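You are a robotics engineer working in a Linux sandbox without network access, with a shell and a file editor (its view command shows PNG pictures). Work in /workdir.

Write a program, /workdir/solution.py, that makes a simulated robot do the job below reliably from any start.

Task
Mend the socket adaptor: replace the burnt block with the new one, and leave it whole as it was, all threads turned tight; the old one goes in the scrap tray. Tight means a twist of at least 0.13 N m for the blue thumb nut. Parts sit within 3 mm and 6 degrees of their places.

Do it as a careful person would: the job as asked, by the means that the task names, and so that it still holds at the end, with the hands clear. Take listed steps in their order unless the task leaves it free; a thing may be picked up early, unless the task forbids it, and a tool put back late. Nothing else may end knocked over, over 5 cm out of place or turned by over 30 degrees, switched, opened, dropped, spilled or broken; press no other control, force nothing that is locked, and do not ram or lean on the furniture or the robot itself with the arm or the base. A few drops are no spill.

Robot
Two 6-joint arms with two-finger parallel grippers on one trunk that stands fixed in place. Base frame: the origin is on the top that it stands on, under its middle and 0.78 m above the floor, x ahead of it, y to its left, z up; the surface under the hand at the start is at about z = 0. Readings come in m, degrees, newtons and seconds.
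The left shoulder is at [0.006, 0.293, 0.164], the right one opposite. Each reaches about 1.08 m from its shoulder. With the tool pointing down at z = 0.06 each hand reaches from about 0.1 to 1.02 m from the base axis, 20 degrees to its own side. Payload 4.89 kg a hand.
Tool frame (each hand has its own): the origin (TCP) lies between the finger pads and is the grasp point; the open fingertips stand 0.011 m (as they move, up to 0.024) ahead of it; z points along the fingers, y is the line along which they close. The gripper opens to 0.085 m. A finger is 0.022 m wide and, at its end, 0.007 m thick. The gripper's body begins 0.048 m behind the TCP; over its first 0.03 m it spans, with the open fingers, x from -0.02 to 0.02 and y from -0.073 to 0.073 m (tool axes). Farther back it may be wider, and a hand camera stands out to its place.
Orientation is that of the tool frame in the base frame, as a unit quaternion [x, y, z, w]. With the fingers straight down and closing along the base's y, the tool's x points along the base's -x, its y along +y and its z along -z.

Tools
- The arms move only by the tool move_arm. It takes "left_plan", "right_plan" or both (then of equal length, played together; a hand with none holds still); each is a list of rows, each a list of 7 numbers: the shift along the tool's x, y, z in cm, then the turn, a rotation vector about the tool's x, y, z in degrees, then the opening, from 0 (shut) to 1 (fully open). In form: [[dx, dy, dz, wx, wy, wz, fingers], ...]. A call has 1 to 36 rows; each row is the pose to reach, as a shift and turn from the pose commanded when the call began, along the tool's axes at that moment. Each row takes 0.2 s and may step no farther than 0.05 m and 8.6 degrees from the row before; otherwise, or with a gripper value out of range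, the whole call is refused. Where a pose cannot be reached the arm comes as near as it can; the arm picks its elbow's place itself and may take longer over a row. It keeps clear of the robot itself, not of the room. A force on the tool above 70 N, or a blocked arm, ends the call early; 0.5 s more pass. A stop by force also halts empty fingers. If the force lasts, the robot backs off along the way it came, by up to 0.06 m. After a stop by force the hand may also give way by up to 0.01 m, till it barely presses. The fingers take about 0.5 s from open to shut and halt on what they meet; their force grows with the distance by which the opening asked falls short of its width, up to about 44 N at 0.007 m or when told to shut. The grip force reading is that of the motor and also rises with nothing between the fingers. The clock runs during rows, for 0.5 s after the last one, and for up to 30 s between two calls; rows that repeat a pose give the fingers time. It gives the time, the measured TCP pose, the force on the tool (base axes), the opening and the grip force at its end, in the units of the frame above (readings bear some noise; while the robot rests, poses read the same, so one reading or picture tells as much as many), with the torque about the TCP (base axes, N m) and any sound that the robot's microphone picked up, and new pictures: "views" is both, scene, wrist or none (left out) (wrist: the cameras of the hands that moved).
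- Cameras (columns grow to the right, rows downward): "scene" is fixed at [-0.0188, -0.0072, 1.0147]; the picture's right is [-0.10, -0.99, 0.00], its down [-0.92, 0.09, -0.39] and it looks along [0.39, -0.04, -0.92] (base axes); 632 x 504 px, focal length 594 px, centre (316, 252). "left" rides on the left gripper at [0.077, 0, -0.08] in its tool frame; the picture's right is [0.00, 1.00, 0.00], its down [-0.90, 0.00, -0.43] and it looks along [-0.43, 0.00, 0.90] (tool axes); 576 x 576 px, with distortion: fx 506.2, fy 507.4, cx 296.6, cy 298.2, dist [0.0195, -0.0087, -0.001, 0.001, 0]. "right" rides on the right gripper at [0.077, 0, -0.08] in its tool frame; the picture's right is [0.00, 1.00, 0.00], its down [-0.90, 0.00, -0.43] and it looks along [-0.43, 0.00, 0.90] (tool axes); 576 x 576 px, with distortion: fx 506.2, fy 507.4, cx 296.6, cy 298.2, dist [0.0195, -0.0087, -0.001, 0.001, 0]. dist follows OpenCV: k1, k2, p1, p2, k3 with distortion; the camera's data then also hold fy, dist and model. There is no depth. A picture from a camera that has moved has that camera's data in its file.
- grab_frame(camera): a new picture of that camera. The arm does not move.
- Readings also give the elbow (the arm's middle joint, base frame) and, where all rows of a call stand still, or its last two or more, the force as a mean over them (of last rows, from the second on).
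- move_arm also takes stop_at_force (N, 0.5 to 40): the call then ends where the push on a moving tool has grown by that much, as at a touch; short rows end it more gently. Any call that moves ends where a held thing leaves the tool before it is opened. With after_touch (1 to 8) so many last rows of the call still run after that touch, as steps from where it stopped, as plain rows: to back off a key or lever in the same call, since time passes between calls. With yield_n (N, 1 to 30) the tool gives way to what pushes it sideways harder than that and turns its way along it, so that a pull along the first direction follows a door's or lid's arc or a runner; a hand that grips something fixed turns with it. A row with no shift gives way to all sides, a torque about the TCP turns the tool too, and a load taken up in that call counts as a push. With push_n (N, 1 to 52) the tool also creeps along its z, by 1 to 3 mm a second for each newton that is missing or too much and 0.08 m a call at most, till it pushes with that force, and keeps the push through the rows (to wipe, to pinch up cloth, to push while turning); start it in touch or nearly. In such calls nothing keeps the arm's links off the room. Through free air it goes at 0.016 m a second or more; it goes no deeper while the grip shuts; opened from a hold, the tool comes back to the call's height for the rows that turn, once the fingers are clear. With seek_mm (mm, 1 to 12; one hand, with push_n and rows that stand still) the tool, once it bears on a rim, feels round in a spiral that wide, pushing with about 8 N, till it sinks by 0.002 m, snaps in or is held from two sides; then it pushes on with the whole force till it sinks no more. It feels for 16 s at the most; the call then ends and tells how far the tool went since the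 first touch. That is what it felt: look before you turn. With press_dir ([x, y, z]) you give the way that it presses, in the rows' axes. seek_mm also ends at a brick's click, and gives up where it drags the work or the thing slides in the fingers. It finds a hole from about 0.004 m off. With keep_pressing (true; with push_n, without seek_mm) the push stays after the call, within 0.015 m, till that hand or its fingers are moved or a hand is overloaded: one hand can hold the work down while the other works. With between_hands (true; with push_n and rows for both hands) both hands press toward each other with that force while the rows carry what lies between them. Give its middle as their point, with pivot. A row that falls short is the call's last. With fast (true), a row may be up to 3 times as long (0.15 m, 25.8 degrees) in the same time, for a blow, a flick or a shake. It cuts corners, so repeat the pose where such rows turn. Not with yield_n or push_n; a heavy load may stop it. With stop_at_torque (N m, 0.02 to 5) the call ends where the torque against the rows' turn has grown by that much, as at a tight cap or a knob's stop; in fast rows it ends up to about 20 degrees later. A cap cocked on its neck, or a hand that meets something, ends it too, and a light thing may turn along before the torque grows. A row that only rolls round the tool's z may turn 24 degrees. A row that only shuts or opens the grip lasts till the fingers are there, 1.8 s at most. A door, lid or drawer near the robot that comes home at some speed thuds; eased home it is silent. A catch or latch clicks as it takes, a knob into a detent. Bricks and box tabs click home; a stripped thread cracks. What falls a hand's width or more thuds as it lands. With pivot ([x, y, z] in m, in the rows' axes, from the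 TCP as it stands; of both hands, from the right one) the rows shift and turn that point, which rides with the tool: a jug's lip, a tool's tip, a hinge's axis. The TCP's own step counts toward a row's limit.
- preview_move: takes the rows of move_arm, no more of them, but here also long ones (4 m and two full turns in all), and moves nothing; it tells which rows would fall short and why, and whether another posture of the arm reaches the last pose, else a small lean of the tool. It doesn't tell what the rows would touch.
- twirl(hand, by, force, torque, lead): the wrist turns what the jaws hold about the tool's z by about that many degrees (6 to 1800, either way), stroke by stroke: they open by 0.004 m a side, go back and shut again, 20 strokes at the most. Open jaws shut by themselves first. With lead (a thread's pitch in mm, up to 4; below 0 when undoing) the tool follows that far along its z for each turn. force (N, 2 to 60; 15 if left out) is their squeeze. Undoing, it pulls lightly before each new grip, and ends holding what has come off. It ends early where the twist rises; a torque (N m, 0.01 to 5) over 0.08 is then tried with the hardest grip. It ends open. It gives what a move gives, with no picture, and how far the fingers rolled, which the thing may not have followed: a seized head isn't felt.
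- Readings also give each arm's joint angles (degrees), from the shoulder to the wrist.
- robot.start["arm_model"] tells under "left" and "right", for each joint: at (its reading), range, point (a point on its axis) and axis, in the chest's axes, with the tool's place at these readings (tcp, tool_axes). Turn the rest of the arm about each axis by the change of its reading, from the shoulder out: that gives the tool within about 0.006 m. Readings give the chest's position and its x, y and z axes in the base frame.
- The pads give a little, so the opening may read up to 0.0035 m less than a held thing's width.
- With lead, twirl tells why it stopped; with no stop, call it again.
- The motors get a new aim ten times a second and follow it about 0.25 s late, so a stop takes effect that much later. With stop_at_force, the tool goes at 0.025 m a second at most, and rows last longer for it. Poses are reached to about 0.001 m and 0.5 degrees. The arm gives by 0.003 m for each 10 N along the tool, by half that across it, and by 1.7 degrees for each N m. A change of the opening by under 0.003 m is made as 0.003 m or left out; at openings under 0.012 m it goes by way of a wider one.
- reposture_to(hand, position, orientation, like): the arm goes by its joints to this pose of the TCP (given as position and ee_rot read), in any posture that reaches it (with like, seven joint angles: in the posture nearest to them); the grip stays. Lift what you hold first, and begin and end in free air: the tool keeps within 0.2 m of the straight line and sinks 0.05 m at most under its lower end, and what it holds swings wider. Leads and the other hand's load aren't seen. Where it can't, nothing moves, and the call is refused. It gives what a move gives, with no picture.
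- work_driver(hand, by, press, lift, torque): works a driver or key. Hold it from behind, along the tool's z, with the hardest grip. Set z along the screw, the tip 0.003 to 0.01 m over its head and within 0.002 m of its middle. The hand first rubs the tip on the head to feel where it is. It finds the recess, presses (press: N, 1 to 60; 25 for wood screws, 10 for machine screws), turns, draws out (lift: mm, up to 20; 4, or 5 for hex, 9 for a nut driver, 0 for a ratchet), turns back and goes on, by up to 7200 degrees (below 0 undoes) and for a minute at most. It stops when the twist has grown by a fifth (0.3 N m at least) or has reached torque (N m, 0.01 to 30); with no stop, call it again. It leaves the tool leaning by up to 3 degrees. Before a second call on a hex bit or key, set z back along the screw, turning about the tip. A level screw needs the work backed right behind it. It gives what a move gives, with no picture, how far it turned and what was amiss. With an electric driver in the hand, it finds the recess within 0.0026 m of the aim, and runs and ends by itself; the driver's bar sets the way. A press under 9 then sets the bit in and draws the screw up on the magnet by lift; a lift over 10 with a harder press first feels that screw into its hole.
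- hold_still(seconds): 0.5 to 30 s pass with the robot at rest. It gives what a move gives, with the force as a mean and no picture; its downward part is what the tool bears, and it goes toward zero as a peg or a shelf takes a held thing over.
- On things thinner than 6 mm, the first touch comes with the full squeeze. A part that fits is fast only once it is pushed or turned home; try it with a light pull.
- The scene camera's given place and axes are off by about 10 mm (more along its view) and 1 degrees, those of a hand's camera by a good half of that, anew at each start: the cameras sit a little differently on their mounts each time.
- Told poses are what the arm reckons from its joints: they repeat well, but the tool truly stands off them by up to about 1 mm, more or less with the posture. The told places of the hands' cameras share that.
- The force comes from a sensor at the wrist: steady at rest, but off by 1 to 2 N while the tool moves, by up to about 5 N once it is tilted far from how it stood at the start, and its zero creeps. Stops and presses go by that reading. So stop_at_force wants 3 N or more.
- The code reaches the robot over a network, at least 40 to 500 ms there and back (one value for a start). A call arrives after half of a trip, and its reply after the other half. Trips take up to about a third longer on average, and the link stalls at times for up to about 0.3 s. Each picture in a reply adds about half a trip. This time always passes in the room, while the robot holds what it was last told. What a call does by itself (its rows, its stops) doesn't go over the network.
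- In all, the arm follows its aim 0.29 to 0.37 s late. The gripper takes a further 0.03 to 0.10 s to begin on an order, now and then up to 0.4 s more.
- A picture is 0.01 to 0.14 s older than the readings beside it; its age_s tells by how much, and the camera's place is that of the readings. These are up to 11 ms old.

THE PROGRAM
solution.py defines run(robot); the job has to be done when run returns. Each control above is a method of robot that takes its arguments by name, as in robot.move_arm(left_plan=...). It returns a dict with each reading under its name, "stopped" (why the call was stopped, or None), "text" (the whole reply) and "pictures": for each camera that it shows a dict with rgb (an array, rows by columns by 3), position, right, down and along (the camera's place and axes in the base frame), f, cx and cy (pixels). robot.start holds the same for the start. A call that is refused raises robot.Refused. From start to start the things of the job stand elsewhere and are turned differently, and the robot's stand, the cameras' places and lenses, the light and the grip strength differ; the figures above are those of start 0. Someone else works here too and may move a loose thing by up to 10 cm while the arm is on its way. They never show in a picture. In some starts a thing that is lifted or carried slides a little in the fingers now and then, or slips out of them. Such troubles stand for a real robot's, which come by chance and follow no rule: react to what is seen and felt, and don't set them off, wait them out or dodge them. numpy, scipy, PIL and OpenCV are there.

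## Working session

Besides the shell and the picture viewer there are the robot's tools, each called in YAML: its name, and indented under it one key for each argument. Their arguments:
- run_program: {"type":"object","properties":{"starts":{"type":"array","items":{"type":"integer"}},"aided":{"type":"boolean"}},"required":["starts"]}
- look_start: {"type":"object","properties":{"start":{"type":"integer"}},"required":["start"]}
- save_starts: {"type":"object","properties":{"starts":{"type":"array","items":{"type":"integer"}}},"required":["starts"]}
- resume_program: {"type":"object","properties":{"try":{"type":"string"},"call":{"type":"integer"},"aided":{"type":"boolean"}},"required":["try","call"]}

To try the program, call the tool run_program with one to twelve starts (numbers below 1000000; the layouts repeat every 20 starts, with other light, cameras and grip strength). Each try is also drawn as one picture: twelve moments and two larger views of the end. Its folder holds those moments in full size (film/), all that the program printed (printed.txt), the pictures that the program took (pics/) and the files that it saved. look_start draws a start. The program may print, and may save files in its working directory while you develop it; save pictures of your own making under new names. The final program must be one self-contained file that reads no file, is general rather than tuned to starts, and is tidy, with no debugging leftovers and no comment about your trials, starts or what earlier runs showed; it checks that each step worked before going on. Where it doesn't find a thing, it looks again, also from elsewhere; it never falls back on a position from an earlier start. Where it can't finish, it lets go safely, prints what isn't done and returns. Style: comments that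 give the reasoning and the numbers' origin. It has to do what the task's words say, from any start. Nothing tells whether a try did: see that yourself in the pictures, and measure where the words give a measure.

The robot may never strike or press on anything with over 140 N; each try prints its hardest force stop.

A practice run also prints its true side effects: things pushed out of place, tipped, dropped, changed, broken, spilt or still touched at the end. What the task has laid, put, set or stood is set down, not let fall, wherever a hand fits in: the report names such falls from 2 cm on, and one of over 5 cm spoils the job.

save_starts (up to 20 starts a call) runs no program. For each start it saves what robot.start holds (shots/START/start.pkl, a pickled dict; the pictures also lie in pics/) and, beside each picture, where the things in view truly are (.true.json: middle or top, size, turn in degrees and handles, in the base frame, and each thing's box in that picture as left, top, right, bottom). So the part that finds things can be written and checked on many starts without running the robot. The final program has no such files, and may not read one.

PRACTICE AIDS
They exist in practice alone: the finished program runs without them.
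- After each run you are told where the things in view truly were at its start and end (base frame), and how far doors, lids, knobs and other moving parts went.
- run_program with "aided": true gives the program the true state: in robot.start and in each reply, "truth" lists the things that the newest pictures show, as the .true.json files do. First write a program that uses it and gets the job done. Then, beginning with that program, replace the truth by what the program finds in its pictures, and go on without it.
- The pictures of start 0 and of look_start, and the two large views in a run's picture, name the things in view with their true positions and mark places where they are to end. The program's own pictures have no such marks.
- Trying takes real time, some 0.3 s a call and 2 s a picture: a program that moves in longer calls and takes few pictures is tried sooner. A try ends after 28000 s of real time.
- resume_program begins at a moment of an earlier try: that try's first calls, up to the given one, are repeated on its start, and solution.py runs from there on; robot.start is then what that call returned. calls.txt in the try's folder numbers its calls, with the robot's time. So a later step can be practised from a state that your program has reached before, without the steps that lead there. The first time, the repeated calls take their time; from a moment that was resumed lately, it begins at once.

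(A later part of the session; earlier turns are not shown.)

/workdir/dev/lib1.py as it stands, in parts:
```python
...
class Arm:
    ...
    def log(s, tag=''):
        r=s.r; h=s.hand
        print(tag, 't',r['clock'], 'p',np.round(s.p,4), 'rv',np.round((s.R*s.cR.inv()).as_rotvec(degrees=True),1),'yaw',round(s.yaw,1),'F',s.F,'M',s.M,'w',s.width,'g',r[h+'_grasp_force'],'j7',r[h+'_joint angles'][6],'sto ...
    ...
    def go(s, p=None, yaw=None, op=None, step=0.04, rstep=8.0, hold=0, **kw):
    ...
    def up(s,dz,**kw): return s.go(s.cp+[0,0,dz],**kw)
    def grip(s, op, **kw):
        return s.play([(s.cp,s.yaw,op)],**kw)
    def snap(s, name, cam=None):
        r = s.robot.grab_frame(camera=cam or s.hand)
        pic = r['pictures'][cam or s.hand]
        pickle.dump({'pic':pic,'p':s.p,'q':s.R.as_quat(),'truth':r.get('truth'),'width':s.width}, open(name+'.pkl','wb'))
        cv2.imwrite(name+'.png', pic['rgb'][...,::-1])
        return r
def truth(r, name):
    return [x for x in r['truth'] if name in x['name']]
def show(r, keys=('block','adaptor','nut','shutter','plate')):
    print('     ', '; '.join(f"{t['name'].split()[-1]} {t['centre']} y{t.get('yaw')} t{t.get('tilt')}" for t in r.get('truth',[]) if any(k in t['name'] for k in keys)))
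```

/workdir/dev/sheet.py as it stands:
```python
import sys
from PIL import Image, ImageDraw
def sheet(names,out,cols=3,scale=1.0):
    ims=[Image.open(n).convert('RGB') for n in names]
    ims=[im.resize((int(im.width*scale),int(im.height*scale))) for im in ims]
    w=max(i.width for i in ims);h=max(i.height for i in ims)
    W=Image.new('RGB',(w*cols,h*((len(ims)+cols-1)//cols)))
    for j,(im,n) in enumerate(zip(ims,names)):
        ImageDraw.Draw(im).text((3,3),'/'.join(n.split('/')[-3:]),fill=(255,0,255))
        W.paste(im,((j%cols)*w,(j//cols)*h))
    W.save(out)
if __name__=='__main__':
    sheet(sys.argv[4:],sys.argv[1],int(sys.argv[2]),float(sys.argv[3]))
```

```bash
cd /workdir; cat runs/005_start1/printed.txt | cut -c1-300
```

```text
 t 1.6 p [ 0.3999 -0.1497  0.3498] rv [-0.1 -0.1  0. ] yaw 0.0 F [-0.2 -0.1  0.1] M [ 0.01 -0.02 -0.01] w 0.0851 g 0.0 j7 20.6 stop None 
 t 4.8 p [ 0.3348 -0.0154  0.1599] rv [-0.   0.2 -0. ] yaw -90.0 F [-0.4 -0.3 -0.4] M [ 0.05 -0.06 -0.03] w 0.0314 g 0.0 j7 129.9 stop None 
 t 6.2 p [ 0.3346 -0.0153  0.1216] rv [-0.   0.2 -0. ] yaw -90.0 F [-0.5 -0.4  0. ] M [ 0.04 -0.07  0.01] w 0.0314 g 0.0 j7 129.9 stop None 
 t 7.3 p [ 0.3346 -0.0153  0.1216] rv [0.1 0.1 0. ] yaw -125.0 F [-0.1  0.   0. ] M [-0.01 -0.02 -0.01] w 0.0314 g 0.1 j7 164.9 stop None 
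grip t 8.5 p [ 0.3347 -0.0154  0.1216] rv [ 0.1  0.1 -0.1] yaw -125.0 F [ 0.6 -0.2  0.4] M [ 0.   -0.03 -0.01] w 0.0189 g 44.7 j7 165.0 stop None 
turn 0 t 12.6 p [ 0.3349 -0.0156  0.1226] rv [-0.   0.1 -0. ] yaw 205.0 F [-0.2 -0.2  0.1] M [ 0.01 -0.08  0.02] w 0.0176 g 44.5 j7 -165.1 stop None 
  open t 13.8 p [ 0.3349 -0.0156  0.1226] rv [-0.   0.1 -0. ] yaw 205.0 F [-0.4  0.1  0. ] M [-0.02 -0.08  0.01] w 0.0275 g 0.0 j7 -165.1 stop None 
  back t 18.3 p [ 0.3348 -0.0157  0.1229] rv [-0.1 -0.1 -0.1] yaw -125.0 F [-0.2  0.1  0. ] M [-0.03 -0.05  0.01] w 0.0275 g 0.1 j7 165.1 stop None 
grip t 19.4 p [ 0.3348 -0.0157  0.123 ] rv [-0.1 -0.1 -0.2] yaw -125.0 F [-0.2 -0.4  0.5] M [-0.01 -0.03  0.02] w 0.0189 g 44.8 j7 165.1 stop None 
turn 1 t 23.6 p [ 0.3347 -0.0156  0.1234] rv [-0.1 -0.   0.5] yaw 205.0 F [-0.6 -0.6  2.9] M [ 0.01 -0.01 -0.02] w 0.0189 g 44.9 j7 -165.5 stop None 
  open t 24.8 p [ 0.3348 -0.0156  0.1223] rv [-0.1 -0.  -0. ] yaw 205.0 F [-0.3 -0.1  0. ] M [ 0.01 -0.02 -0.02] w 0.0275 g 0.1 j7 -165.0 stop None 
  back t 29.3 p [ 0.3344 -0.0157  0.123 ] rv [-0.   0.3  0. ] yaw -125.0 F [-0.2 -0.3  0. ] M [ 0.04 -0.04  0.  ] w 0.0275 g 0.0 j7 164.8 stop None 
grip t 30.4 p [ 0.3343 -0.0157  0.1231] rv [-0.1  0.1  0. ] yaw -125.0 F [-0.7 -0.5  0.4] M [ 0.03 -0.06  0.01] w 0.0189 g 44.8 j7 164.9 stop None 
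turn 2 t 34.6 p [ 0.3348 -0.0157  0.1238] rv [ 0.1  0.1 -0.2] yaw 205.0 F [-0.1 -0.4  0.2] M [-0.04 -0.05  0.  ] w 0.0189 g 45.2 j7 -165.0 stop None 
  open t 35.7 p [ 0.3347 -0.0157  0.1231] rv [ 0.1  0.1 -0.2] yaw 205.0 F [-0.3  0.  -0.2] M [ 0.   -0.04  0.  ] w 0.0285 g 0.1 j7 -165.0 stop None 
  back t 40.2 p [ 0.3349 -0.0157  0.1236] rv [0.  0.2 0.1] yaw -125.0 F [-0.2 -0.3 -0.8] M [ 0.06 -0.05  0.  ] w 0.0285 g 0.1 j7 164.7 stop None 
grip t 41.4 p [ 0.3348 -0.0157  0.1237] rv [0.1 0.1 0.1] yaw -125.0 F [-0.4 -0.4 -0.4] M [ 0.01 -0.07  0.  ] w 0.0176 g 44.7 j7 164.8 stop None 
turn 3 t 45.6 p [ 0.3349 -0.0156  0.1244] rv [0.1 0.  0.4] yaw 205.0 F [-0.1 -0.9  2.3] M [-0.01  0.04 -0.03] w 0.0176 g 44.8 j7 -165.5 stop None 
  pull t 47.3 p [ 0.3347 -0.0159  0.126 ] rv [-0.1  0.1  0.1] yaw 205.0 F [-0.1  0.2 -2.5] M [-0.15 -0.02  0.  ] w 0.0176 g 44.4 j7 -165.2 stop None 
      block [0.315, -0.145, 0.02] y-90.0 t0; plate [0.335, 0.04, 0.08] y-90.0 t0; cover [0.335, 0.04, 0.081] y-90.0 t0; nut [0.335, 0.096, 0.103] y-90.0 t0; nut [0.335, -0.016, 0.106] y139.0 t0; base [0.335, 0.04, 0.061] y-90.0 t0
  open t 50.0 p [ 0.3345 -0.0157  0.1236] rv [0.1 0.  0.1] yaw 205.0 F [ 0.  -0.1 -0.6] M [0.01 0.   0.  ] w 0.0275 g 0.1 j7 -165.3 stop None 
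  back t 54.5 p [ 0.3347 -0.0157  0.1244] rv [-0.1 -0.1 -0.1] yaw -125.0 F [-0.3 -0.2 -0.6] M [ 0.01 -0.05  0.  ] w 0.0275 g 0.1 j7 165.0 stop None 
grip t 55.6 p [ 0.3346 -0.0157  0.1245] rv [-0.1 -0.1 -0.1] yaw -125.0 F [-0.4 -0.3 -0.4] M [ 0.01 -0.07  0.  ] w 0.0189 g 44.6 j7 165.1 stop None 
turn 4 t 59.8 p [ 0.3349 -0.0155  0.1253] rv [-0.1  0.1 -0. ] yaw 205.0 F [-0.2 -0.5 -0.2] M [ 0.01 -0.07  0.  ] w 0.0189 g 44.9 j7 -164.9 stop None 
  pull t 61.5 p [ 0.3349 -0.0158  0.1274] rv [-0.4  0.  -0.2] yaw 205.0 F [-0.4 -0.4 -2.3] M [-0.06 -0.06  0.  ] w 0.0189 g 45.0 j7 -164.8 stop None 
      block [0.315, -0.145, 0.02] y-90.0 t0; plate [0.335, 0.04, 0.081] y-89.0 t0; cover [0.335, 0.04, 0.081] y-90.0 t0; nut [0.335, 0.096, 0.104] y-90.0 t0; nut [0.335, -0.016, 0.108] y109.0 t0; base [0.335, 0.04, 0.062] y-90.0 t0
  open t 64.2 p [ 0.3348 -0.016   0.125 ] rv [-0.1 -0.  -0.2] yaw 205.0 F [ 0.2 -0.4 -0.3] M [ 0.04  0.02 -0.01] w 0.0275 g 0.1 j7 -164.9 stop None 
  back t 68.7 p [ 0.3353 -0.0157  0.1252] rv [-0.1  0.2  0.1] yaw -125.0 F [-0.3  0.  -0.1] M [ 0.   -0.05 -0.01] w 0.0275 g 0.0 j7 164.7 stop None 
grip t 69.8 p [ 0.3353 -0.0158  0.1253] rv [-0.1  0.2  0.1] yaw -125.0 F [-0.4 -0.4  0.1] M [ 0.02 -0.05 -0.02] w 0.0189 g 45.2 j7 164.8 stop None 
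turn 5 t 74.0 p [ 0.335  -0.0154  0.1261] rv [0.1 0.2 0.2] yaw 205.0 F [-0.9 -0.9  2.6] M [ 0.   -0.04 -0.05] w 0.0189 g 44.2 j7 -165.4 stop None 
  pull t 75.8 p [ 0.335  -0.0154  0.1277] rv [-0.1  0.1 -0. ] yaw 205.0 F [-0.5  0.  -2.2] M [-0.11 -0.05  0.  ] w 0.0189 g 45.2 j7 -165.0 stop None 
      block [0.315, -0.145, 0.02] y-90.0 t0; plate [0.335, 0.04, 0.08] y-90.0 t0; cover [0.335, 0.04, 0.081] y-90.0 t0; nut [0.335, 0.096, 0.103] y-90.0 t0; nut [0.335, -0.016, 0.108] y79.0 t0; base [0.335, 0.04, 0.061] y-90.0 t0
  open t 78.4 p [ 0.3348 -0.0154  0.1251] rv [ 0.1  0.1 -0. ] yaw 205.0 F [-0.3 -0.4  0. ] M [ 0.07 -0.04 -0.02] w 0.0285 g 0.0 j7 -165.1 stop None 
  back t 82.9 p [ 0.3348 -0.0156  0.1262] rv [0. 0. 0.] yaw -125.0 F [-0.1  0.1 -0.3] M [ 0.   -0.01 -0.01] w 0.0285 g 0.1 j7 164.8 stop None 
grip t 84.1 p [ 0.3348 -0.0157  0.1263] rv [-0.1 -0.1  0. ] yaw -125.0 F [-0.4 -0.4  0.2] M [ 0.01 -0.05 -0.02] w 0.0176 g 44.6 j7 164.9 stop None 
turn 6 t 88.2 p [ 0.335  -0.0154  0.1267] rv [-0.2 -0.  -0.2] yaw 205.0 F [-0.1  0.  -0.2] M [-0.01 -0.03  0.02] w 0.0176 g 44.9 j7 -165.0 stop None 
  pull t 90.0 p [ 0.335  -0.0155  0.1292] rv [-0.2 -0.  -0.2] yaw 205.0 F [-0.2 -0.3  0. ] M [ 0.02 -0.05  0.  ] w 0.0176 g 45.0 j7 -164.9 stop None 
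      block [0.315, -0.145, 0.02] y-90.0 t0; plate [0.335, 0.04, 0.079] y-90.0 t0; cover [0.335, 0.04, 0.08] y-90.0 t0; nut [0.335, 0.096, 0.102] y-90.0 t0; nut [0.335, -0.015, 0.109] y49.0 t0; base [0.335, 0.04, 0.06] y-90.0 t0
  pull t 91.9 p [ 0.335  -0.0153  0.1321] rv [-0.2 -0.  -0.2] yaw 205.0 F [-0.1  0.  -0.1] M [-0.01 -0.03 -0.02] w 0.0176 g 44.9 j7 -164.9 stop None 
      block [0.315, -0.145, 0.02] y-90.0 t0; plate [0.335, 0.04, 0.079] y-90.0 t0; cover [0.335, 0.04, 0.08] y-90.0 t0; nut [0.335, 0.096, 0.102] y-90.0 t0; nut [0.335, -0.015, 0.112] y49.0 t0; base [0.335, 0.04, 0.06] y-90.0 t0
```

```bash
cd /workdir && cat > dev/e5.py <<'EOF'
def run(robot):
    A = Arm(robot,'right'); A.open=0.0; A.log('start')
    A.up(0.03,step=0.01); A.log(); A.snap('n0')
    A.go(yaw=90,rstep=23); A.snap('n1')
    A.go([0.42,0.0,0.16]); A.log()
    A.go([0.42,0.0,0.045]); A.log(); A.snap('n2')
    A.go([0.42,0.0,0.025],stop_at_force=3,step=0.002); A.log('down')
    A.grip(0.4); A.log(); show(A.snap('n3'))
    A.go([0.42,0.0,0.16]); A.log()
    A.go([0.335,0.096,0.16],op=0.36); A.log();  A.snap('n4')
    A.go([0.335,0.096,0.122],hold=2); A.log()
    for k in range(16):
        A.go(yaw=-118,rstep=23.6)
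        A.grip(0.0)
        A.go(yaw=212,rstep=23.6,hold=3); A.log('turn %d'%k)
        if k>=5:
            A.up(0.003,hold=4); A.log('  pull')
            if A.F[2]>-1.2: break
            A.up(-0.003,hold=2)
        A.grip(0.33)
        A.up(0.0007)
    A.up(0.03,step=0.01); A.log()
    A.go(yaw=90,rstep=23)
    A.go([0.42,0.08,0.16]); A.log()
    A.go([0.42,0.08,0.045]); A.log()
    A.go([0.42,0.08,0.025],stop_at_force=3,step=0.002); A.log('down')
    A.grip(0.4); A.log(); show(A.snap('n5'))
    A.go([0.42,0.08,0.17]); A.log()
    A.go([0.335,0.04,0.17],op=0.9); A.snap('n6')
    A.go([0.335,0.04,0.095],hold=2); A.log(); A.snap('n7')
    A.grip(0.0); A.log('grip'); A.snap('n8')
    for k in range(5):
        A.up(0.004,step=0.002,hold=3); A.log('lift'); show(A.snap('n9_%d'%k,'scene'))
    A.up(0.05,step=0.01,hold=3); A.log('lift'); show(A.snap('n10'))
    A.go([0.23,0.04,0.165]); A.log(); A.snap('n11')
    A.go([0.23,0.04,0.05]); A.log()
    A.go([0.23,0.04,0.03],stop_at_force=4,step=0.002); A.log('down')
    A.grip(0.9); A.log(); show(A.snap('n12'))
    A.go([0.23,0.04,0.17]); A.log(); A.snap('n13')
    A.go([0.335,0.04,0.17]); show(A.snap('n14'))
    A.go([0.335,0.04,0.15],0); show(A.snap('n15'))
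EOF
cat dev/lib1.py dev/e5.py > solution.py
```

```text
(no output)
```

resume_program:
  try: "005_start1"
  call: 48
  aided: true

```text
start 1: the program ran to its end; ended at 227 s after 88 calls; force stops 0; side effects: none; picture: runs/006_start1/film.png
truly, at the start (base frame, m): new block middle [0.315, -0.145, 0.02], turned -90.0 degrees; socket adaptor cover middle [0.335, 0.04, 0.079], turned -90.0 degrees; blue thumb nut middle [0.335, 0.096, 0.102], turned -90.0 degrees; blue thumb nut middle [0.335, -0.016, 0.102], turned -90.0 degrees; scrap tray top [0.42, -0.145, 0.013], turned -90.0 degrees; spray head middle [0.624, -0.415, 0.111], turned 152.0 degrees; leaflet middle [0.63, 0.15, 0.133], turned -90.0 degrees; heat dial middle [0.674, -0.214, 0.101], turned to 0.0 degrees (shut 0.0, open 270.0); red iron middle [0.692, -0.171, 0.129], turned 150.0 degrees; spray trigger middle [0.657, -0.433, 0.162], turned to -0.0 degrees (shut 0.0, open 20.0); scrap tray middle [0.42, -0.145, 0.023], turned -90.0 degrees; purple spray bottle middle [0.621, -0.414, 0.081], turned 152.0 degrees; socket adaptor base middle [0.335, 0.04, 0.06], turned -90.0 degrees; socket repair board middle [0.345, -0.02, 0.028], turned -90.0 degrees
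truly, at the end (base frame, m): new block middle [0.315, -0.145, 0.02], turned -90.0 degrees; red guard plate middle [0.334, 0.04, 0.079], turned -90.0 degrees; socket adaptor cover middle [0.229, 0.041, 0.026], turned -90.0 degrees; blue thumb nut middle [0.42, 0.08, 0.015], turned -69.0 degrees; blue thumb nut middle [0.419, -0.001, 0.015], turned -67.0 degrees; burnt block middle [0.335, 0.04, 0.064], turned -89.0 degrees; socket adaptor base middle [0.334, 0.04, 0.06], turned -90.0 degrees; socket repair board middle [0.345, -0.02, 0.028], turned -90.0 degrees; scrap tray middle [0.42, -0.145, 0.023], turned -90.0 degrees; leaflet middle [0.63, 0.15, 0.133], turned -90.0 degrees; heat dial middle [0.674, -0.214, 0.101], turned to 0.0 degrees (shut 0.0, open 270.0); red iron middle [0.692, -0.171, 0.129], turned 150.0 degrees
truly, parts that move: heat dial turns from 0 (shut) to 270 (open) degrees: 0 at the start, 0 to 0 on the way, 0 at the end; spray trigger turns from 0 (shut) to 20 (open) degrees: -0 at the start, -0 to -0 on the way, -0 at the end
ver [0.335, 0.04, 0.096] y-90.0 t0; nut [0.42, 0.08, 0.015] y-69.0 t0; nut [0.419, -0.001, 0.015] y-67.0 t0; base [0.334, 0.04, 0.06] y-90.0 t0
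lift t 210.4 p [0.3346 0.0403 0.1145] rv [ 0.1  0.1 -0. ] yaw 90.2 F [-0.2  0.  -0.6] M [ 0.   -0.01 -0.01] w 0.0579 g 44.5 j7 -45.5 stop None 
      block [0.315, -0.145, 0.02] y-90.0 t0; plate [0.334, 0.04, 0.079] y-90.0 t0; cover [0.335, 0.04, 0.099] y-90.0 t0; nut [0.42, 0.08, 0.015] y-69.0 t0; nut [0.419, -0.001, 0.015] y-67.0 t0; base [0.334, 0.04, 0.06] y-90.0 t0
lift t 213.1 p [0.3346 0.04   0.1646] rv [ 0.1  0.1 -0. ] yaw 90.2 F [-0.9 -0.2 -1. ] M [ 0.02 -0.12  0.  ] w 0.0579 g 44.9 j7 -45.5 stop None 
      block [0.315, -0.145, 0.02] y-90.0 t0; plate [0.334, 0.04, 0.079] y-90.0 t0; cover [0.335, 0.04, 0.149] y-90.0 t0; nut [0.42, 0.08, 0.015] y-69.0 t0; nut [0.419, -0.001, 0.015] y-67.0 t0; block [0.335, 0.04, 0.064] y-89.0 t0; base [0.334, 0.04, 0.06] y-90.0 t0
 t 214.6 p [0.2296 0.0405 0.1651] rv [ 0.1  0.1 -0. ] yaw 90.2 F [-0.2 -0.2 -0.6] M [ 0.04 -0.04  0.  ] w 0.0579 g 44.7 j7 -36.2 stop None 
 t 216.1 p [0.2292 0.0407 0.05  ] rv [ 0.1  0.1 -0. ] yaw 90.2 F [-0.7 -0.2 -0.5] M [ 0.03 -0.09  0.01] w 0.0579 g 45.0 j7 -36.2 stop None 
down t 218.3 p [0.2294 0.0409 0.0411] rv [0. 0. 0.] yaw 90.2 F [-0.9 -0.7  2.6] M [-0.2   0.09 -0.04] w 0.0579 g 44.1 j7 -36.2 stop stopped in row 8 (right hand): the force on the tool changed by as much as was asked; the commanded pose now lies on the row's line, as far along as the tool got 
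 t 219.9 p [0.2294 0.041  0.0411] rv [0.1 0.1 0. ] yaw 90.2 F [ 0.  -0.1 -0.2] M [0.01 0.   0.01] w 0.0765 g 0.1 j7 -36.1 stop None 
      block [0.315, -0.145, 0.02] y-90.0 t0; cover [0.229, 0.041, 0.026] y-90.0 t0; nut [0.42, 0.08, 0.015] y-69.0 t0; nut [0.419, -0.001, 0.015] y-67.0 t0; base [0.334, 0.04, 0.06] y-90.0 t0
 t 221.6 p [0.2306 0.039  0.1701] rv [0.2 0.1 0. ] yaw 90.2 F [-0.3 -0.2 -0.3] M [ 0.02 -0.04 -0.01] w 0.0765 g 0.1 j7 -36.4 stop None 
      block [0.315, -0.145, 0.02] y-90.0 t0; plate [0.334, 0.04, 0.079] y-90.0 t0; cover [0.229, 0.041, 0.026] y-90.0 t0; nut [0.42, 0.08, 0.015] y-69.0 t0; nut [0.419, -0.001, 0.015] y-67.0 t0; block [0.335, 0.04, 0.064] y-89.0 t0; base [0.334, 0.04, 0.06] y-90.0 t0
      block [0.315, -0.145, 0.02] y-90.0 t0; plate [0.334, 0.04, 0.079] y-90.0 t0; cover [0.229, 0.041, 0.026] y-90.0 t0; nut [0.42, 0.08, 0.015] y-69.0 t0; nut [0.419, -0.001, 0.015] y-67.0 t0; block [0.335, 0.04, 0.064] y-89.0 t0; base [0.334, 0.04, 0.06] y-90.0 t0
```

```bash
cd /workdir; ls runs; cat runs/006*/printed.txt | cut -c1-300
```

```text
002_start1
003_start1
004_start1
005_start1
006_start1
start t 91.9 p [ 0.3353 -0.0153  0.132 ] rv [0. 0. 0.] yaw 205.0 F [-0.1  0.  -0.1] M [-0.01 -0.03 -0.02] w 0.0176 g 45.2 j7 -164.9 stop None 
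 t 93.2 p [ 0.3349 -0.0156  0.1621] rv [ 0.3  0.2 -0. ] yaw 205.0 F [ 0.  -0.1 -0.2] M [ 0.01 -0.01 -0.01] w 0.0176 g 44.8 j7 -165.2 stop None 
 t 96.6 p [ 0.4198 -0.0007  0.1601] rv [ 0.1 -0.1  0.1] yaw 90.0 F [-0.4 -0.1 -0.4] M [-0.01 -0.08  0.  ] w 0.0176 g 44.6 j7 -54.8 stop None 
 t 98.0 p [4.196e-01 3.000e-04 4.510e-02] rv [ 0.1 -0.1  0.1] yaw 90.0 F [-0.4  0.2  0. ] M [-0.02 -0.09  0.01] w 0.0176 g 44.7 j7 -54.7 stop None 
down t 99.5 p [4.201e-01 2.000e-04 4.200e-02] rv [0. 0. 0.] yaw 90.1 F [1.4 0.4 0. ] M [-0.03  0.05  0.  ] w 0.0176 g 45.1 j7 -54.7 stop stopped in row 4 (right hand): the force on the tool changed by as much as was asked; the commanded pose now lies on the row's line, as far along as the tool got 
 t 100.5 p [4.202e-01 1.000e-04 4.300e-02] rv [0.1 0.2 0. ] yaw 90.1 F [ 0.9  0.2 -0.2] M [-0.03  0.04 -0.01] w 0.0336 g 0.0 j7 -54.8 stop None 
      block [0.315, -0.145, 0.02] y-90.0 t0; cover [0.332, 0.04, 0.082] y-90.0 t5; nut [0.33, 0.096, 0.104] y-90.0 t5; nut [0.419, -0.001, 0.015] y-67.0 t0; base [0.334, 0.04, 0.063] y-90.0 t5
 t 102.0 p [ 4.186e-01 -2.000e-04  1.607e-01] rv [ 0.2 -0.1  0. ] yaw 90.1 F [ 0.1  0.3 -0.1] M [-0.03  0.    0.  ] w 0.0336 g 0.1 j7 -54.7 stop None 
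 t 103.5 p [0.3339 0.0958 0.1604] rv [ 0.1 -0.2  0.1] yaw 90.1 F [0. 0. 0.] M [-0.01  0.01 -0.02] w 0.0307 g 0.1 j7 -41.3 stop None 
 t 105.0 p [0.3343 0.0956 0.1229] rv [ 0.2 -0.1  0.1] yaw 90.1 F [0.  0.1 0. ] M [-0.02  0.    0.01] w 0.0307 g 0.0 j7 -41.4 stop None 
turn 0 t 112.9 p [0.3345 0.0957 0.1235] rv [ 0.2 -0.2  0.3] yaw 212.0 F [-0.5 -0.2  3. ] M [-0.11  0.06 -0.01] w 0.0176 g 44.2 j7 -163.6 stop None 
turn 1 t 123.9 p [0.3345 0.0959 0.124 ] rv [-0.  -0.3  0.2] yaw 212.0 F [-0.6 -0.3  2.1] M [-0.07  0.04  0.  ] w 0.0189 g 44.9 j7 -163.3 stop None 
turn 2 t 134.8 p [0.3346 0.0955 0.1245] rv [-0.  -0.  -0.1] yaw 212.0 F [ 0.6  0.3 -0.3] M [-0.18 -0.12 -0.01] w 0.0189 g 44.7 j7 -163.2 stop None 
turn 3 t 145.8 p [0.3347 0.0957 0.1256] rv [-0.  -0.   0.3] yaw 212.0 F [-0.4  0.4  2.7] M [-0.05 -0.05 -0.03] w 0.0176 g 44.7 j7 -163.6 stop None 
turn 4 t 156.8 p [0.3348 0.0962 0.1262] rv [-0.1 -0.1  0.3] yaw 212.0 F [-0.4  0.4  3. ] M [-0.01 -0.08 -0.01] w 0.0189 g 44.8 j7 -163.5 stop None 
turn 5 t 167.8 p [0.3346 0.096  0.1267] rv [ 0.1 -0.2 -0.1] yaw 212.0 F [0.2 0.3 0.6] M [ 0.   -0.07 -0.01] w 0.0189 g 44.7 j7 -163.1 stop None 
  pull t 169.5 p [0.3347 0.096  0.1289] rv [ 0.3 -0.2 -0.1] yaw 212.0 F [-0.3 -0.3 -2.2] M [ 0.12 -0.06 -0.02] w 0.0189 g 45.1 j7 -163.2 stop None 
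turn 6 t 181.9 p [0.3345 0.0964 0.127 ] rv [ 0.3 -0.   0.2] yaw 212.0 F [-0.5  0.3 -0.3] M [ 0.   -0.09  0.  ] w 0.0176 g 45.1 j7 -163.4 stop None 
  pull t 183.7 p [0.3345 0.0964 0.13  ] rv [ 0.3 -0.   0. ] yaw 212.0 F [-0.4  0.1 -0.3] M [-0.01 -0.05  0.01] w 0.0176 g 45.5 j7 -163.4 stop None 
 t 185.1 p [0.334  0.0959 0.1598] rv [ 0.1 -0.1  0. ] yaw 212.0 F [-0.4  0.4 -0.6] M [-0.04 -0.07 -0.01] w 0.0176 g 44.6 j7 -163.4 stop None 
 t 188.6 p [0.4191 0.0796 0.1612] rv [ 0.1 -0.2  0. ] yaw 90.0 F [-0.6 -0.2  0.2] M [ 0.02 -0.09  0.  ] w 0.0176 g 45.1 j7 -48.3 stop None 
 t 189.9 p [0.4195 0.0797 0.0462] rv [ 0.2 -0.4  0. ] yaw 90.0 F [-0.7  0.1  0.1] M [-0.03 -0.09  0.02] w 0.0176 g 44.9 j7 -48.3 stop None 
down t 191.4 p [0.4198 0.0799 0.0426] rv [0. 0. 0.] yaw 90.2 F [-0.6  0.2  0.2] M [-0.04 -0.07  0.  ] w 0.0176 g 45.2 j7 -48.4 stop stopped in row 4 (right hand): the force on the tool changed by as much as was asked; the commanded pose now lies on the row's line, as far along as the tool got 
 t 193.0 p [0.4201 0.0799 0.0427] rv [ 0.2  0.  -0. ] yaw 90.2 F [ 1.3 -0.3  0.6] M [-0.02  0.07  0.05] w 0.0336 g 0.1 j7 -48.5 stop None 
      block [0.315, -0.145, 0.02] y-90.0 t0; cover [0.332, 0.04, 0.081] y-90.0 t4; nut [0.42, 0.08, 0.015] y-69.0 t0; nut [0.419, -0.001, 0.015] y-67.0 t0; base [0.334, 0.04, 0.062] y-90.0 t4
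 t 194.7 p [0.42   0.0798 0.17  ] rv [ 0.2  0.  -0. ] yaw 90.2 F [-0.3  0.1 -0.5] M [ 0.   -0.05 -0.02] w 0.0336 g 0.0 j7 -48.5 stop None 
 t 197.8 p [0.3348 0.0402 0.0945] rv [ 0.1  0.1 -0. ] yaw 90.2 F [-0.3 -0.3  0.3] M [ 0.05 -0.04  0.  ] w 0.0771 g 0.1 j7 -45.4 stop None 
grip t 200.0 p [0.3348 0.0402 0.0949] rv [ 0.1  0.1 -0. ] yaw 90.2 F [-0.3  0.1  0.4] M [ 0.01 -0.04  0.  ] w 0.0579 g 44.6 j7 -45.5 stop None 
lift t 202.1 p [0.3348 0.0403 0.0985] rv [ 0.1  0.1 -0. ] yaw 90.2 F [-0.5 -0.5 -0.7] M [ 0.08 -0.07  0.  ] w 0.0579 g 44.5 j7 -45.5 stop None 
      block [0.315, -0.145, 0.02] y-90.0 t0; plate [0.334, 0.04, 0.079] y-90.0 t0; cover [0.335, 0.04, 0.083] y-90.0 t0; nut [0.42, 0.08, 0.015] y-69.0 t0; nut [0.419, -0.001, 0.015] y-67.0 t0; base [0.334, 0.04, 0.06] y-90.0 t0
lift t 204.2 p [0.3347 0.0402 0.1031] rv [ 0.1  0.1 -0. ] yaw 90.2 F [-0.5  0.  -0.7] M [-0.02 -0.09 -0.01] w 0.0579 g 45.3 j7 -45.5 stop None 
      block [0.315, -0.145, 0.02] y-90.0 t0; plate [0.334, 0.04, 0.079] y-90.0 t0; cover [0.335, 0.04, 0.087] y-90.0 t0; nut [0.42, 0.08, 0.015] y-69.0 t0; nut [0.419, -0.001, 0.015] y-67.0 t0; base [0.334, 0.04, 0.06] y-90.0 t0
lift t 206.2 p [0.3348 0.0399 0.1069] rv [ 0.1  0.1 -0. ] yaw 90.2 F [-0.6 -0.1 -0.7] M [ 0.01 -0.08  0.  ] w 0.0579 g 45.3 j7 -45.5 stop None 
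      block [0.315, -0.145, 0.02] y-90.0 t0; plate [0.334, 0.04, 0.079] y-90.0 t0; cover [0.335, 0.04, 0.091] y-90.0 t0; nut [0.42, 0.08, 0.015] y-69.0 t0; nut [0.419, -0.001, 0.015] y-67.0 t0; base [0.334, 0.04, 0.06] y-90.0 t0
lift t 208.3 p [0.3349 0.04   0.1111] rv [ 0.1  0.1 -0. ] yaw 90.2 F [-0.7 -0.1 -0.7] M [ 0.03 -0.1  -0.01] w 0.0579 g 44.7 j7 -45.5 stop None 
      block [0.315, -0.145, 0.02] y-90.0 t0; plate [0.334, 0.04, 0.079] y-90.0 t0; cover [0.335, 0.04, 0.096] y-90.0 t0; nut [0.42, 0.08, 0.015] y-69.0 t0; nut [0.419, -0.001, 0.015] y-67.0 t0; base [0.334, 0.04, 0.06] y-90.0 t0
lift t 210.4 p [0.3346 0.0403 0.1145] rv [ 0.1  0.1 -0. ] yaw 90.2 F [-0.2  0.  -0.6] M [ 0.   -0.01 -0.01] w 0.0579 g 44.5 j7 -45.5 stop None 
      block [0.315, -0.145, 0.02] y-90.0 t0; plate [0.334, 0.04, 0.079] y-90.0 t0; cover [0.335, 0.04, 0.099] y-90.0 t0; nut [0.42, 0.08, 0.015] y-69.0 t0; nut [0.419, -0.001, 0.015] y-67.0 t0; base [0.334, 0.04, 0.06] y-90.0 t0
lift t 213.1 p [0.3346 0.04   0.1646] rv [ 0.1  0.1 -0. ] yaw 90.2 F [-0.9 -0.2 -1. ] M [ 0.02 -0.12  0.  ] w 0.0579 g 44.9 j7 -45.5 stop None 
      block [0.315, -0.145, 0.02] y-90.0 t0; plate [0.334, 0.04, 0.079] y-90.0 t0; cover [0.335, 0.04, 0.149] y-90.0 t0; nut [0.42, 0.08, 0.015] y-69.0 t0; nut [0.419, -0.001, 0.015] y-67.0 t0; block [0.335, 0.04, 0.064] y-89.0 t0; base [0.334, 0.04, 0.06] y-90.0 t0
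 t 214.6 p [0.2296 0.0405 0.1651] rv [ 0.1  0.1 -0. ] yaw 90.2 F [-0.2 -0.2 -0.6] M [ 0.04 -0.04  0.  ] w 0.0579 g 44.7 j7 -36.2 stop None 
 t 216.1 p [0.2292 0.0407 0.05  ] rv [ 0.1  0.1 -0. ] yaw 90.2 F [-0.7 -0.2 -0.5] M [ 0.03 -0.09  0.01] w 0.0579 g 45.0 j7 -36.2 stop None 
down t 218.3 p [0.2294 0.0409 0.0411] rv [0. 0. 0.] yaw 90.2 F [-0.9 -0.7  2.6] M [-0.2   0.09 -0.04] w 0.0579 g 44.1 j7 -36.2 stop stopped in row 8 (right hand): the force on the tool changed by as much as was asked; the commanded pose now lies on the row's line, as far along as the tool got 
 t 219.9 p [0.2294 0.041  0.0411] rv [0.1 0.1 0. ] yaw 90.2 F [ 0.  -0.1 -0.2] M [0.01 0.   0.01] w 0.0765 g 0.1 j7 -36.1 stop None 
      block [0.315, -0.145, 0.02] y-90.0 t0; cover [0.229, 0.041, 0.026] y-90.0 t0; nut [0.42, 0.08, 0.015] y-69.0 t0; nut [0.419, -0.001, 0.015] y-67.0 t0; base [0.334, 0.04, 0.06] y-90.0 t0
 t 221.6 p [0.2306 0.039  0.1701] rv [0.2 0.1 0. ] yaw 90.2 F [-0.3 -0.2 -0.3] M [ 0.02 -0.04 -0.01] w 0.0765 g 0.1 j7 -36.4 stop None 
      block [0.315, -0.145, 0.02] y-90.0 t0; plate [0.334, 0.04, 0.079] y-90.0 t0; cover [0.229, 0.041, 0.026] y-90.0 t0; nut [0.42, 0.08, 0.015] y-69.0 t0; nut [0.419, -0.001, 0.015] y-67.0 t0; block [0.335, 0.04, 0.064] y-89.0 t0; base [0.334, 0.04, 0.06] y-90.0 t0
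      block [0.315, -0.145, 0.02] y-90.0 t0; plate [0.334, 0.04, 0.079] y-90.0 t0; cover [0.229, 0.041, 0.026] y-90.0 t0; nut [0.42, 0.08, 0.015] y-69.0 t0; nut [0.419, -0.001, 0.015] y-67.0 t0; block [0.335, 0.04, 0.064] y-89.0 t0; base [0.334, 0.04, 0.06] y-90.0 t0
```

```bash
cd /workdir; R=runs/006_start1; python3 dev/sheet.py /tmp/s0.png 3 1 $R/n0.png $R/n2.png $R/n4.png $R/n8.png $R/n14.png $R/n15.png
```

```text
(no output)
```

View /tmp/s0.png

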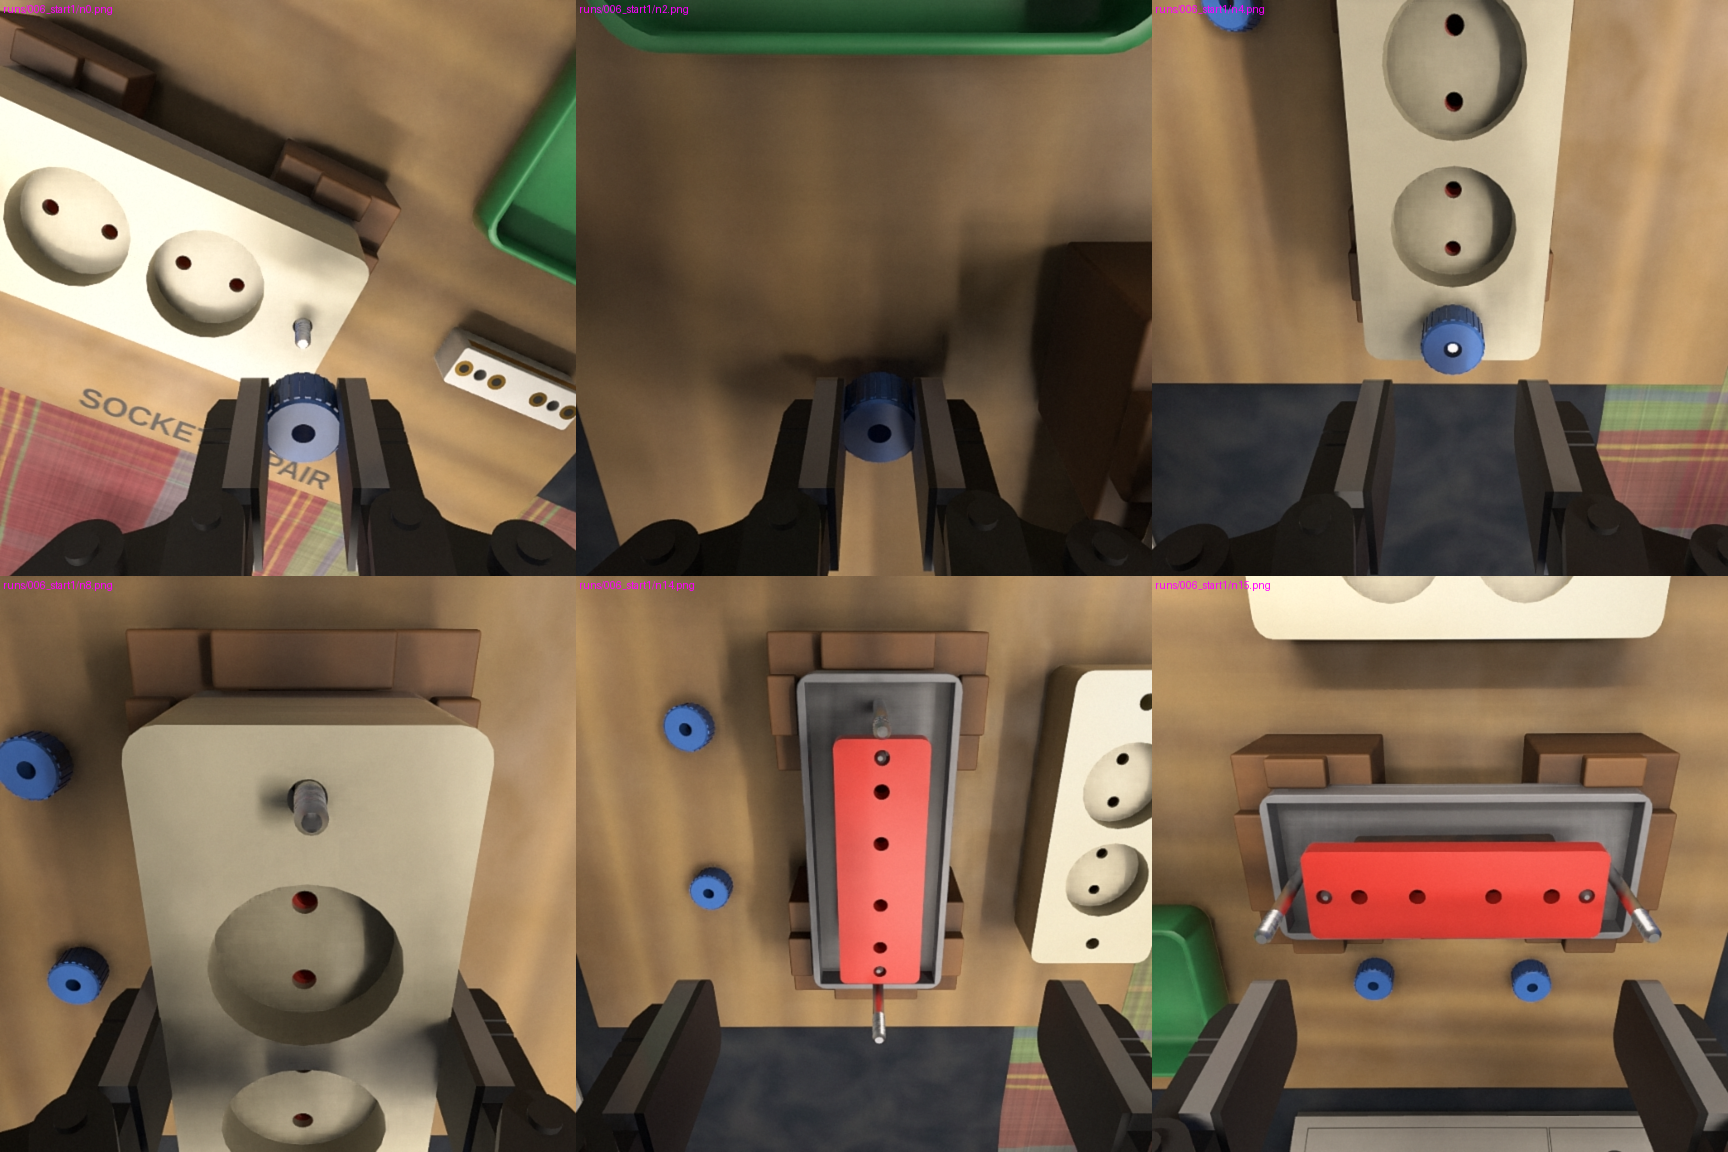

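```bash
cd /workdir && tail -3 runs/006_start1/calls.txt && cat > dev/e6.py <<'EOF'
def run(robot):
    A = Arm(robot,'right'); A.log('start')
    A.go([0.3345,0.04,0.15],90,op=0.55)
    A.go([0.3345,0.04,0.097],hold=2); A.log(); A.snap('m0')
    A.grip(0.0); A.log('grip'); A.snap('m1')
    for k in range(3):
        A.up(0.004,step=0.002,hold=3); A.log('lift')
    A.up(0.05,step=0.01,hold=3); A.log('lift'); show(A.snap('m2'))
    A.go([0.24,-0.11,0.16]); A.log()
    A.go([0.24,-0.11,0.04]); A.log(); A.snap('m3')
    A.go([0.24,-0.11,0.025],stop_at_force=4,step=0.002); A.log('down')
    A.grip(0.55); A.log(); show(A.snap('m4'))
    A.go([0.24,-0.11,0.15]); A.log(); A.snap('m5')
    A.go([0.335,0.04,0.15]); show(A.snap('m6'))
    A.go([0.335,0.04,0.15],0); r=A.snap('m7'); print(truth(r,'burnt'))
    A.go([0.335,0.04,0.15],90,op=0.42)
    A.go([0.335,0.04,0.088],hold=2); A.log(); A.snap('m8')
    A.grip(0.0); A.log('grip'); A.snap('m9')
    for k in range(5):
        A.up(0.004,step=0.002,hold=3); A.log('lift'); show(A.snap('m10_%d'%k))
    A.up(0.05,step=0.01,hold=3); A.log('lift'); show(A.snap('m11'))
    A.go([0.42,-0.145,0.16]); A.log();A.snap('m12')
    A.go([0.42,-0.145,0.055]); A.log()
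    A.go([0.42,-0.145,0.035],stop_at_force=4,step=0.002); A.log('down')
    A.grip(0.42); A.log(); show(A.snap('m13'))
    A.go([0.42,-0.145,0.16]); A.log();A.snap('m14')
    A.go([0.335,0.04,0.15]); show(A.snap('m15'))
    A.go([0.335,0.04,0.15],0); show(A.snap('m16'))
    A.go([0.335,0.04,0.11],0); show(A.snap('m17'))
    A.go([0.335,0.04,0.15],0)
    A.go([0.335,0.04,0.15],-90); show(A.snap('m18'))
EOF
cat dev/lib1.py dev/e6.py > solution.py
```

```text
134 223.2 s grab_frame
135 226.4 s move_arm
136 226.4 s grab_frame
```

resume_program:
  try: "006_start1"
  call: 135
  aided: true

```text
start 1: the program ran to its end; ended at 292 s after 56 calls; force stops 0; side effects: none; picture: runs/007_start1/film.png
truly, at the start (base frame, m): new block middle [0.315, -0.145, 0.02], turned -90.0 degrees; socket adaptor cover middle [0.335, 0.04, 0.079], turned -90.0 degrees; blue thumb nut middle [0.335, 0.096, 0.102], turned -90.0 degrees; blue thumb nut middle [0.335, -0.016, 0.102], turned -90.0 degrees; scrap tray top [0.42, -0.145, 0.013], turned -90.0 degrees; spray head middle [0.624, -0.415, 0.111], turned 152.0 degrees; leaflet middle [0.63, 0.15, 0.133], turned -90.0 degrees; heat dial middle [0.674, -0.214, 0.101], turned to 0.0 degrees (shut 0.0, open 270.0); red iron middle [0.692, -0.171, 0.129], turned 150.0 degrees; spray trigger middle [0.657, -0.433, 0.162], turned to -0.0 degrees (shut 0.0, open 20.0); scrap tray middle [0.42, -0.145, 0.023], turned -90.0 degrees; purple spray bottle middle [0.621, -0.414, 0.081], turned 152.0 degrees; socket adaptor base middle [0.335, 0.04, 0.06], turned -90.0 degrees; socket repair board middle [0.345, -0.02, 0.028], turned -90.0 degrees
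truly, at the end (base frame, m): new block middle [0.315, -0.145, 0.02], turned -90.0 degrees; red guard plate middle [0.24, -0.111, 0.013], turned -90.0 degrees; socket adaptor cover middle [0.229, 0.041, 0.026], turned -90.0 degrees; blue thumb nut middle [0.42, 0.08, 0.015], turned -69.0 degrees; blue thumb nut middle [0.419, -0.001, 0.015], turned -67.0 degrees; burnt block middle [0.42, -0.145, 0.024], turned -90.0 degrees; socket adaptor base middle [0.334, 0.04, 0.06], turned -90.0 degrees; socket repair board middle [0.345, -0.02, 0.028], turned -90.0 degrees; scrap tray middle [0.42, -0.145, 0.023], turned -90.0 degrees; leaflet middle [0.63, 0.15, 0.133], turned -90.0 degrees; heat dial middle [0.674, -0.214, 0.101], turned to 0.0 degrees (shut 0.0, open 270.0); red iron middle [0.692, -0.171, 0.129], turned 150.0 degrees
truly, parts that move: heat dial turns from 0 (shut) to 270 (open) degrees: 0 at the start, 0 to 0 on the way, 0 at the end; spray trigger turns from 0 (shut) to 20 (open) degrees: -0 at the start, -0 to -0 on the way, -0 at the end; left brass key turns from -60 (shut) to 60 (open) degrees: -60 at the start, -60 to -60 on the way, -60 at the end; right brass key turns from -60 (shut) to 60 (open) degrees: -60 at the start, -60 to -60 on the way, -60 at the end
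ck [0.315, -0.145, 0.02] y-90.0 t0; cover [0.229, 0.041, 0.026] y-90.0 t0; nut [0.42, 0.08, 0.015] y-69.0 t0; nut [0.419, -0.001, 0.015] y-67.0 t0; block [0.335, 0.04, 0.084] y-90.0 t0; base [0.334, 0.04, 0.06] y-90.0 t0
lift t 273.2 p [0.3349 0.0398 0.158 ] rv [ 0.1  0.1 -0.1] yaw 90.0 F [-0.5 -0.2 -0.7] M [ 0.02 -0.06 -0.01] w 0.0221 g 44.0 j7 -45.4 stop None 
      block [0.315, -0.145, 0.02] y-90.0 t0; cover [0.229, 0.041, 0.026] y-90.0 t0; nut [0.42, 0.08, 0.015] y-69.0 t0; nut [0.419, -0.001, 0.015] y-67.0 t0; block [0.335, 0.04, 0.134] y-90.0 t0; base [0.334, 0.04, 0.06] y-90.0 t0
 t 275.3 p [ 0.42   -0.1453  0.1601] rv [ 0.1  0.1 -0.1] yaw 90.0 F [-1.   0.  -0.6] M [-0.02 -0.13  0.01] w 0.0221 g 43.8 j7 -69.9 stop None 
 t 276.8 p [ 0.4197 -0.145   0.0547] rv [ 0.1  0.1 -0.1] yaw 90.0 F [-0.2  0.  -0.4] M [ 0.   -0.02  0.02] w 0.0221 g 45.4 j7 -69.9 stop None 
down t 278.6 p [ 0.4201 -0.1451  0.0482] rv [0. 0. 0.] yaw 89.9 F [-0.2 -0.1  0.5] M [ 0.03 -0.07  0.  ] w 0.0221 g 44.9 j7 -69.9 stop stopped in row 6 (right hand): the force on the tool changed by as much as was asked; the commanded pose now lies on the row's line, as far along as the tool got 
 t 279.5 p [ 0.42   -0.1451  0.0481] rv [0.1 0.1 0. ] yaw 89.9 F [-0.5 -0.1  0.3] M [ 0.01 -0.06  0.  ] w 0.0355 g 0.1 j7 -69.9 stop None 
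      block [0.315, -0.145, 0.02] y-90.0 t0; cover [0.229, 0.041, 0.026] y-90.0 t0; nut [0.42, 0.08, 0.015] y-69.0 t0; block [0.42, -0.145, 0.024] y-90.0 t0; base [0.334, 0.04, 0.06] y-90.0 t0
 t 281.0 p [ 0.4199 -0.1447  0.1596] rv [ 0.1 -0.1  0. ] yaw 89.9 F [-0.4 -0.2 -0.4] M [ 0.03 -0.05 -0.01] w 0.0355 g 0.1 j7 -69.8 stop None 
      block [0.315, -0.145, 0.02] y-90.0 t0; cover [0.229, 0.041, 0.026] y-90.0 t0; nut [0.42, 0.08, 0.015] y-69.0 t0; nut [0.419, -0.001, 0.015] y-67.0 t0; base [0.334, 0.04, 0.06] y-90.0 t0
      block [0.315, -0.145, 0.02] y-90.0 t0; plate [0.24, -0.111, 0.013] y-90.0 t0; cover [0.229, 0.041, 0.026] y-90.0 t0; nut [0.42, 0.08, 0.015] y-69.0 t0; nut [0.419, -0.001, 0.015] y-67.0 t0; block [0.42, -0.145, 0.024] y-90.0 t0; base [0.334, 0.04, 0.06] y-90.0 t0
      block [0.315, -0.145, 0.02] y-90.0 t0; cover [0.229, 0.041, 0.026] y-90.0 t0; nut [0.42, 0.08, 0.015] y-69.0 t0; base [0.334, 0.04, 0.06] y-90.0 t0
      block [0.315, -0.145, 0.02] y-90.0 t0; plate [0.24, -0.111, 0.013] y-90.0 t0; cover [0.229, 0.041, 0.026] y-90.0 t0; nut [0.42, 0.08, 0.015] y-69.0 t0; nut [0.419, -0.001, 0.015] y-67.0 t0; base [0.334, 0.04, 0.06] y-90.0 t0
```

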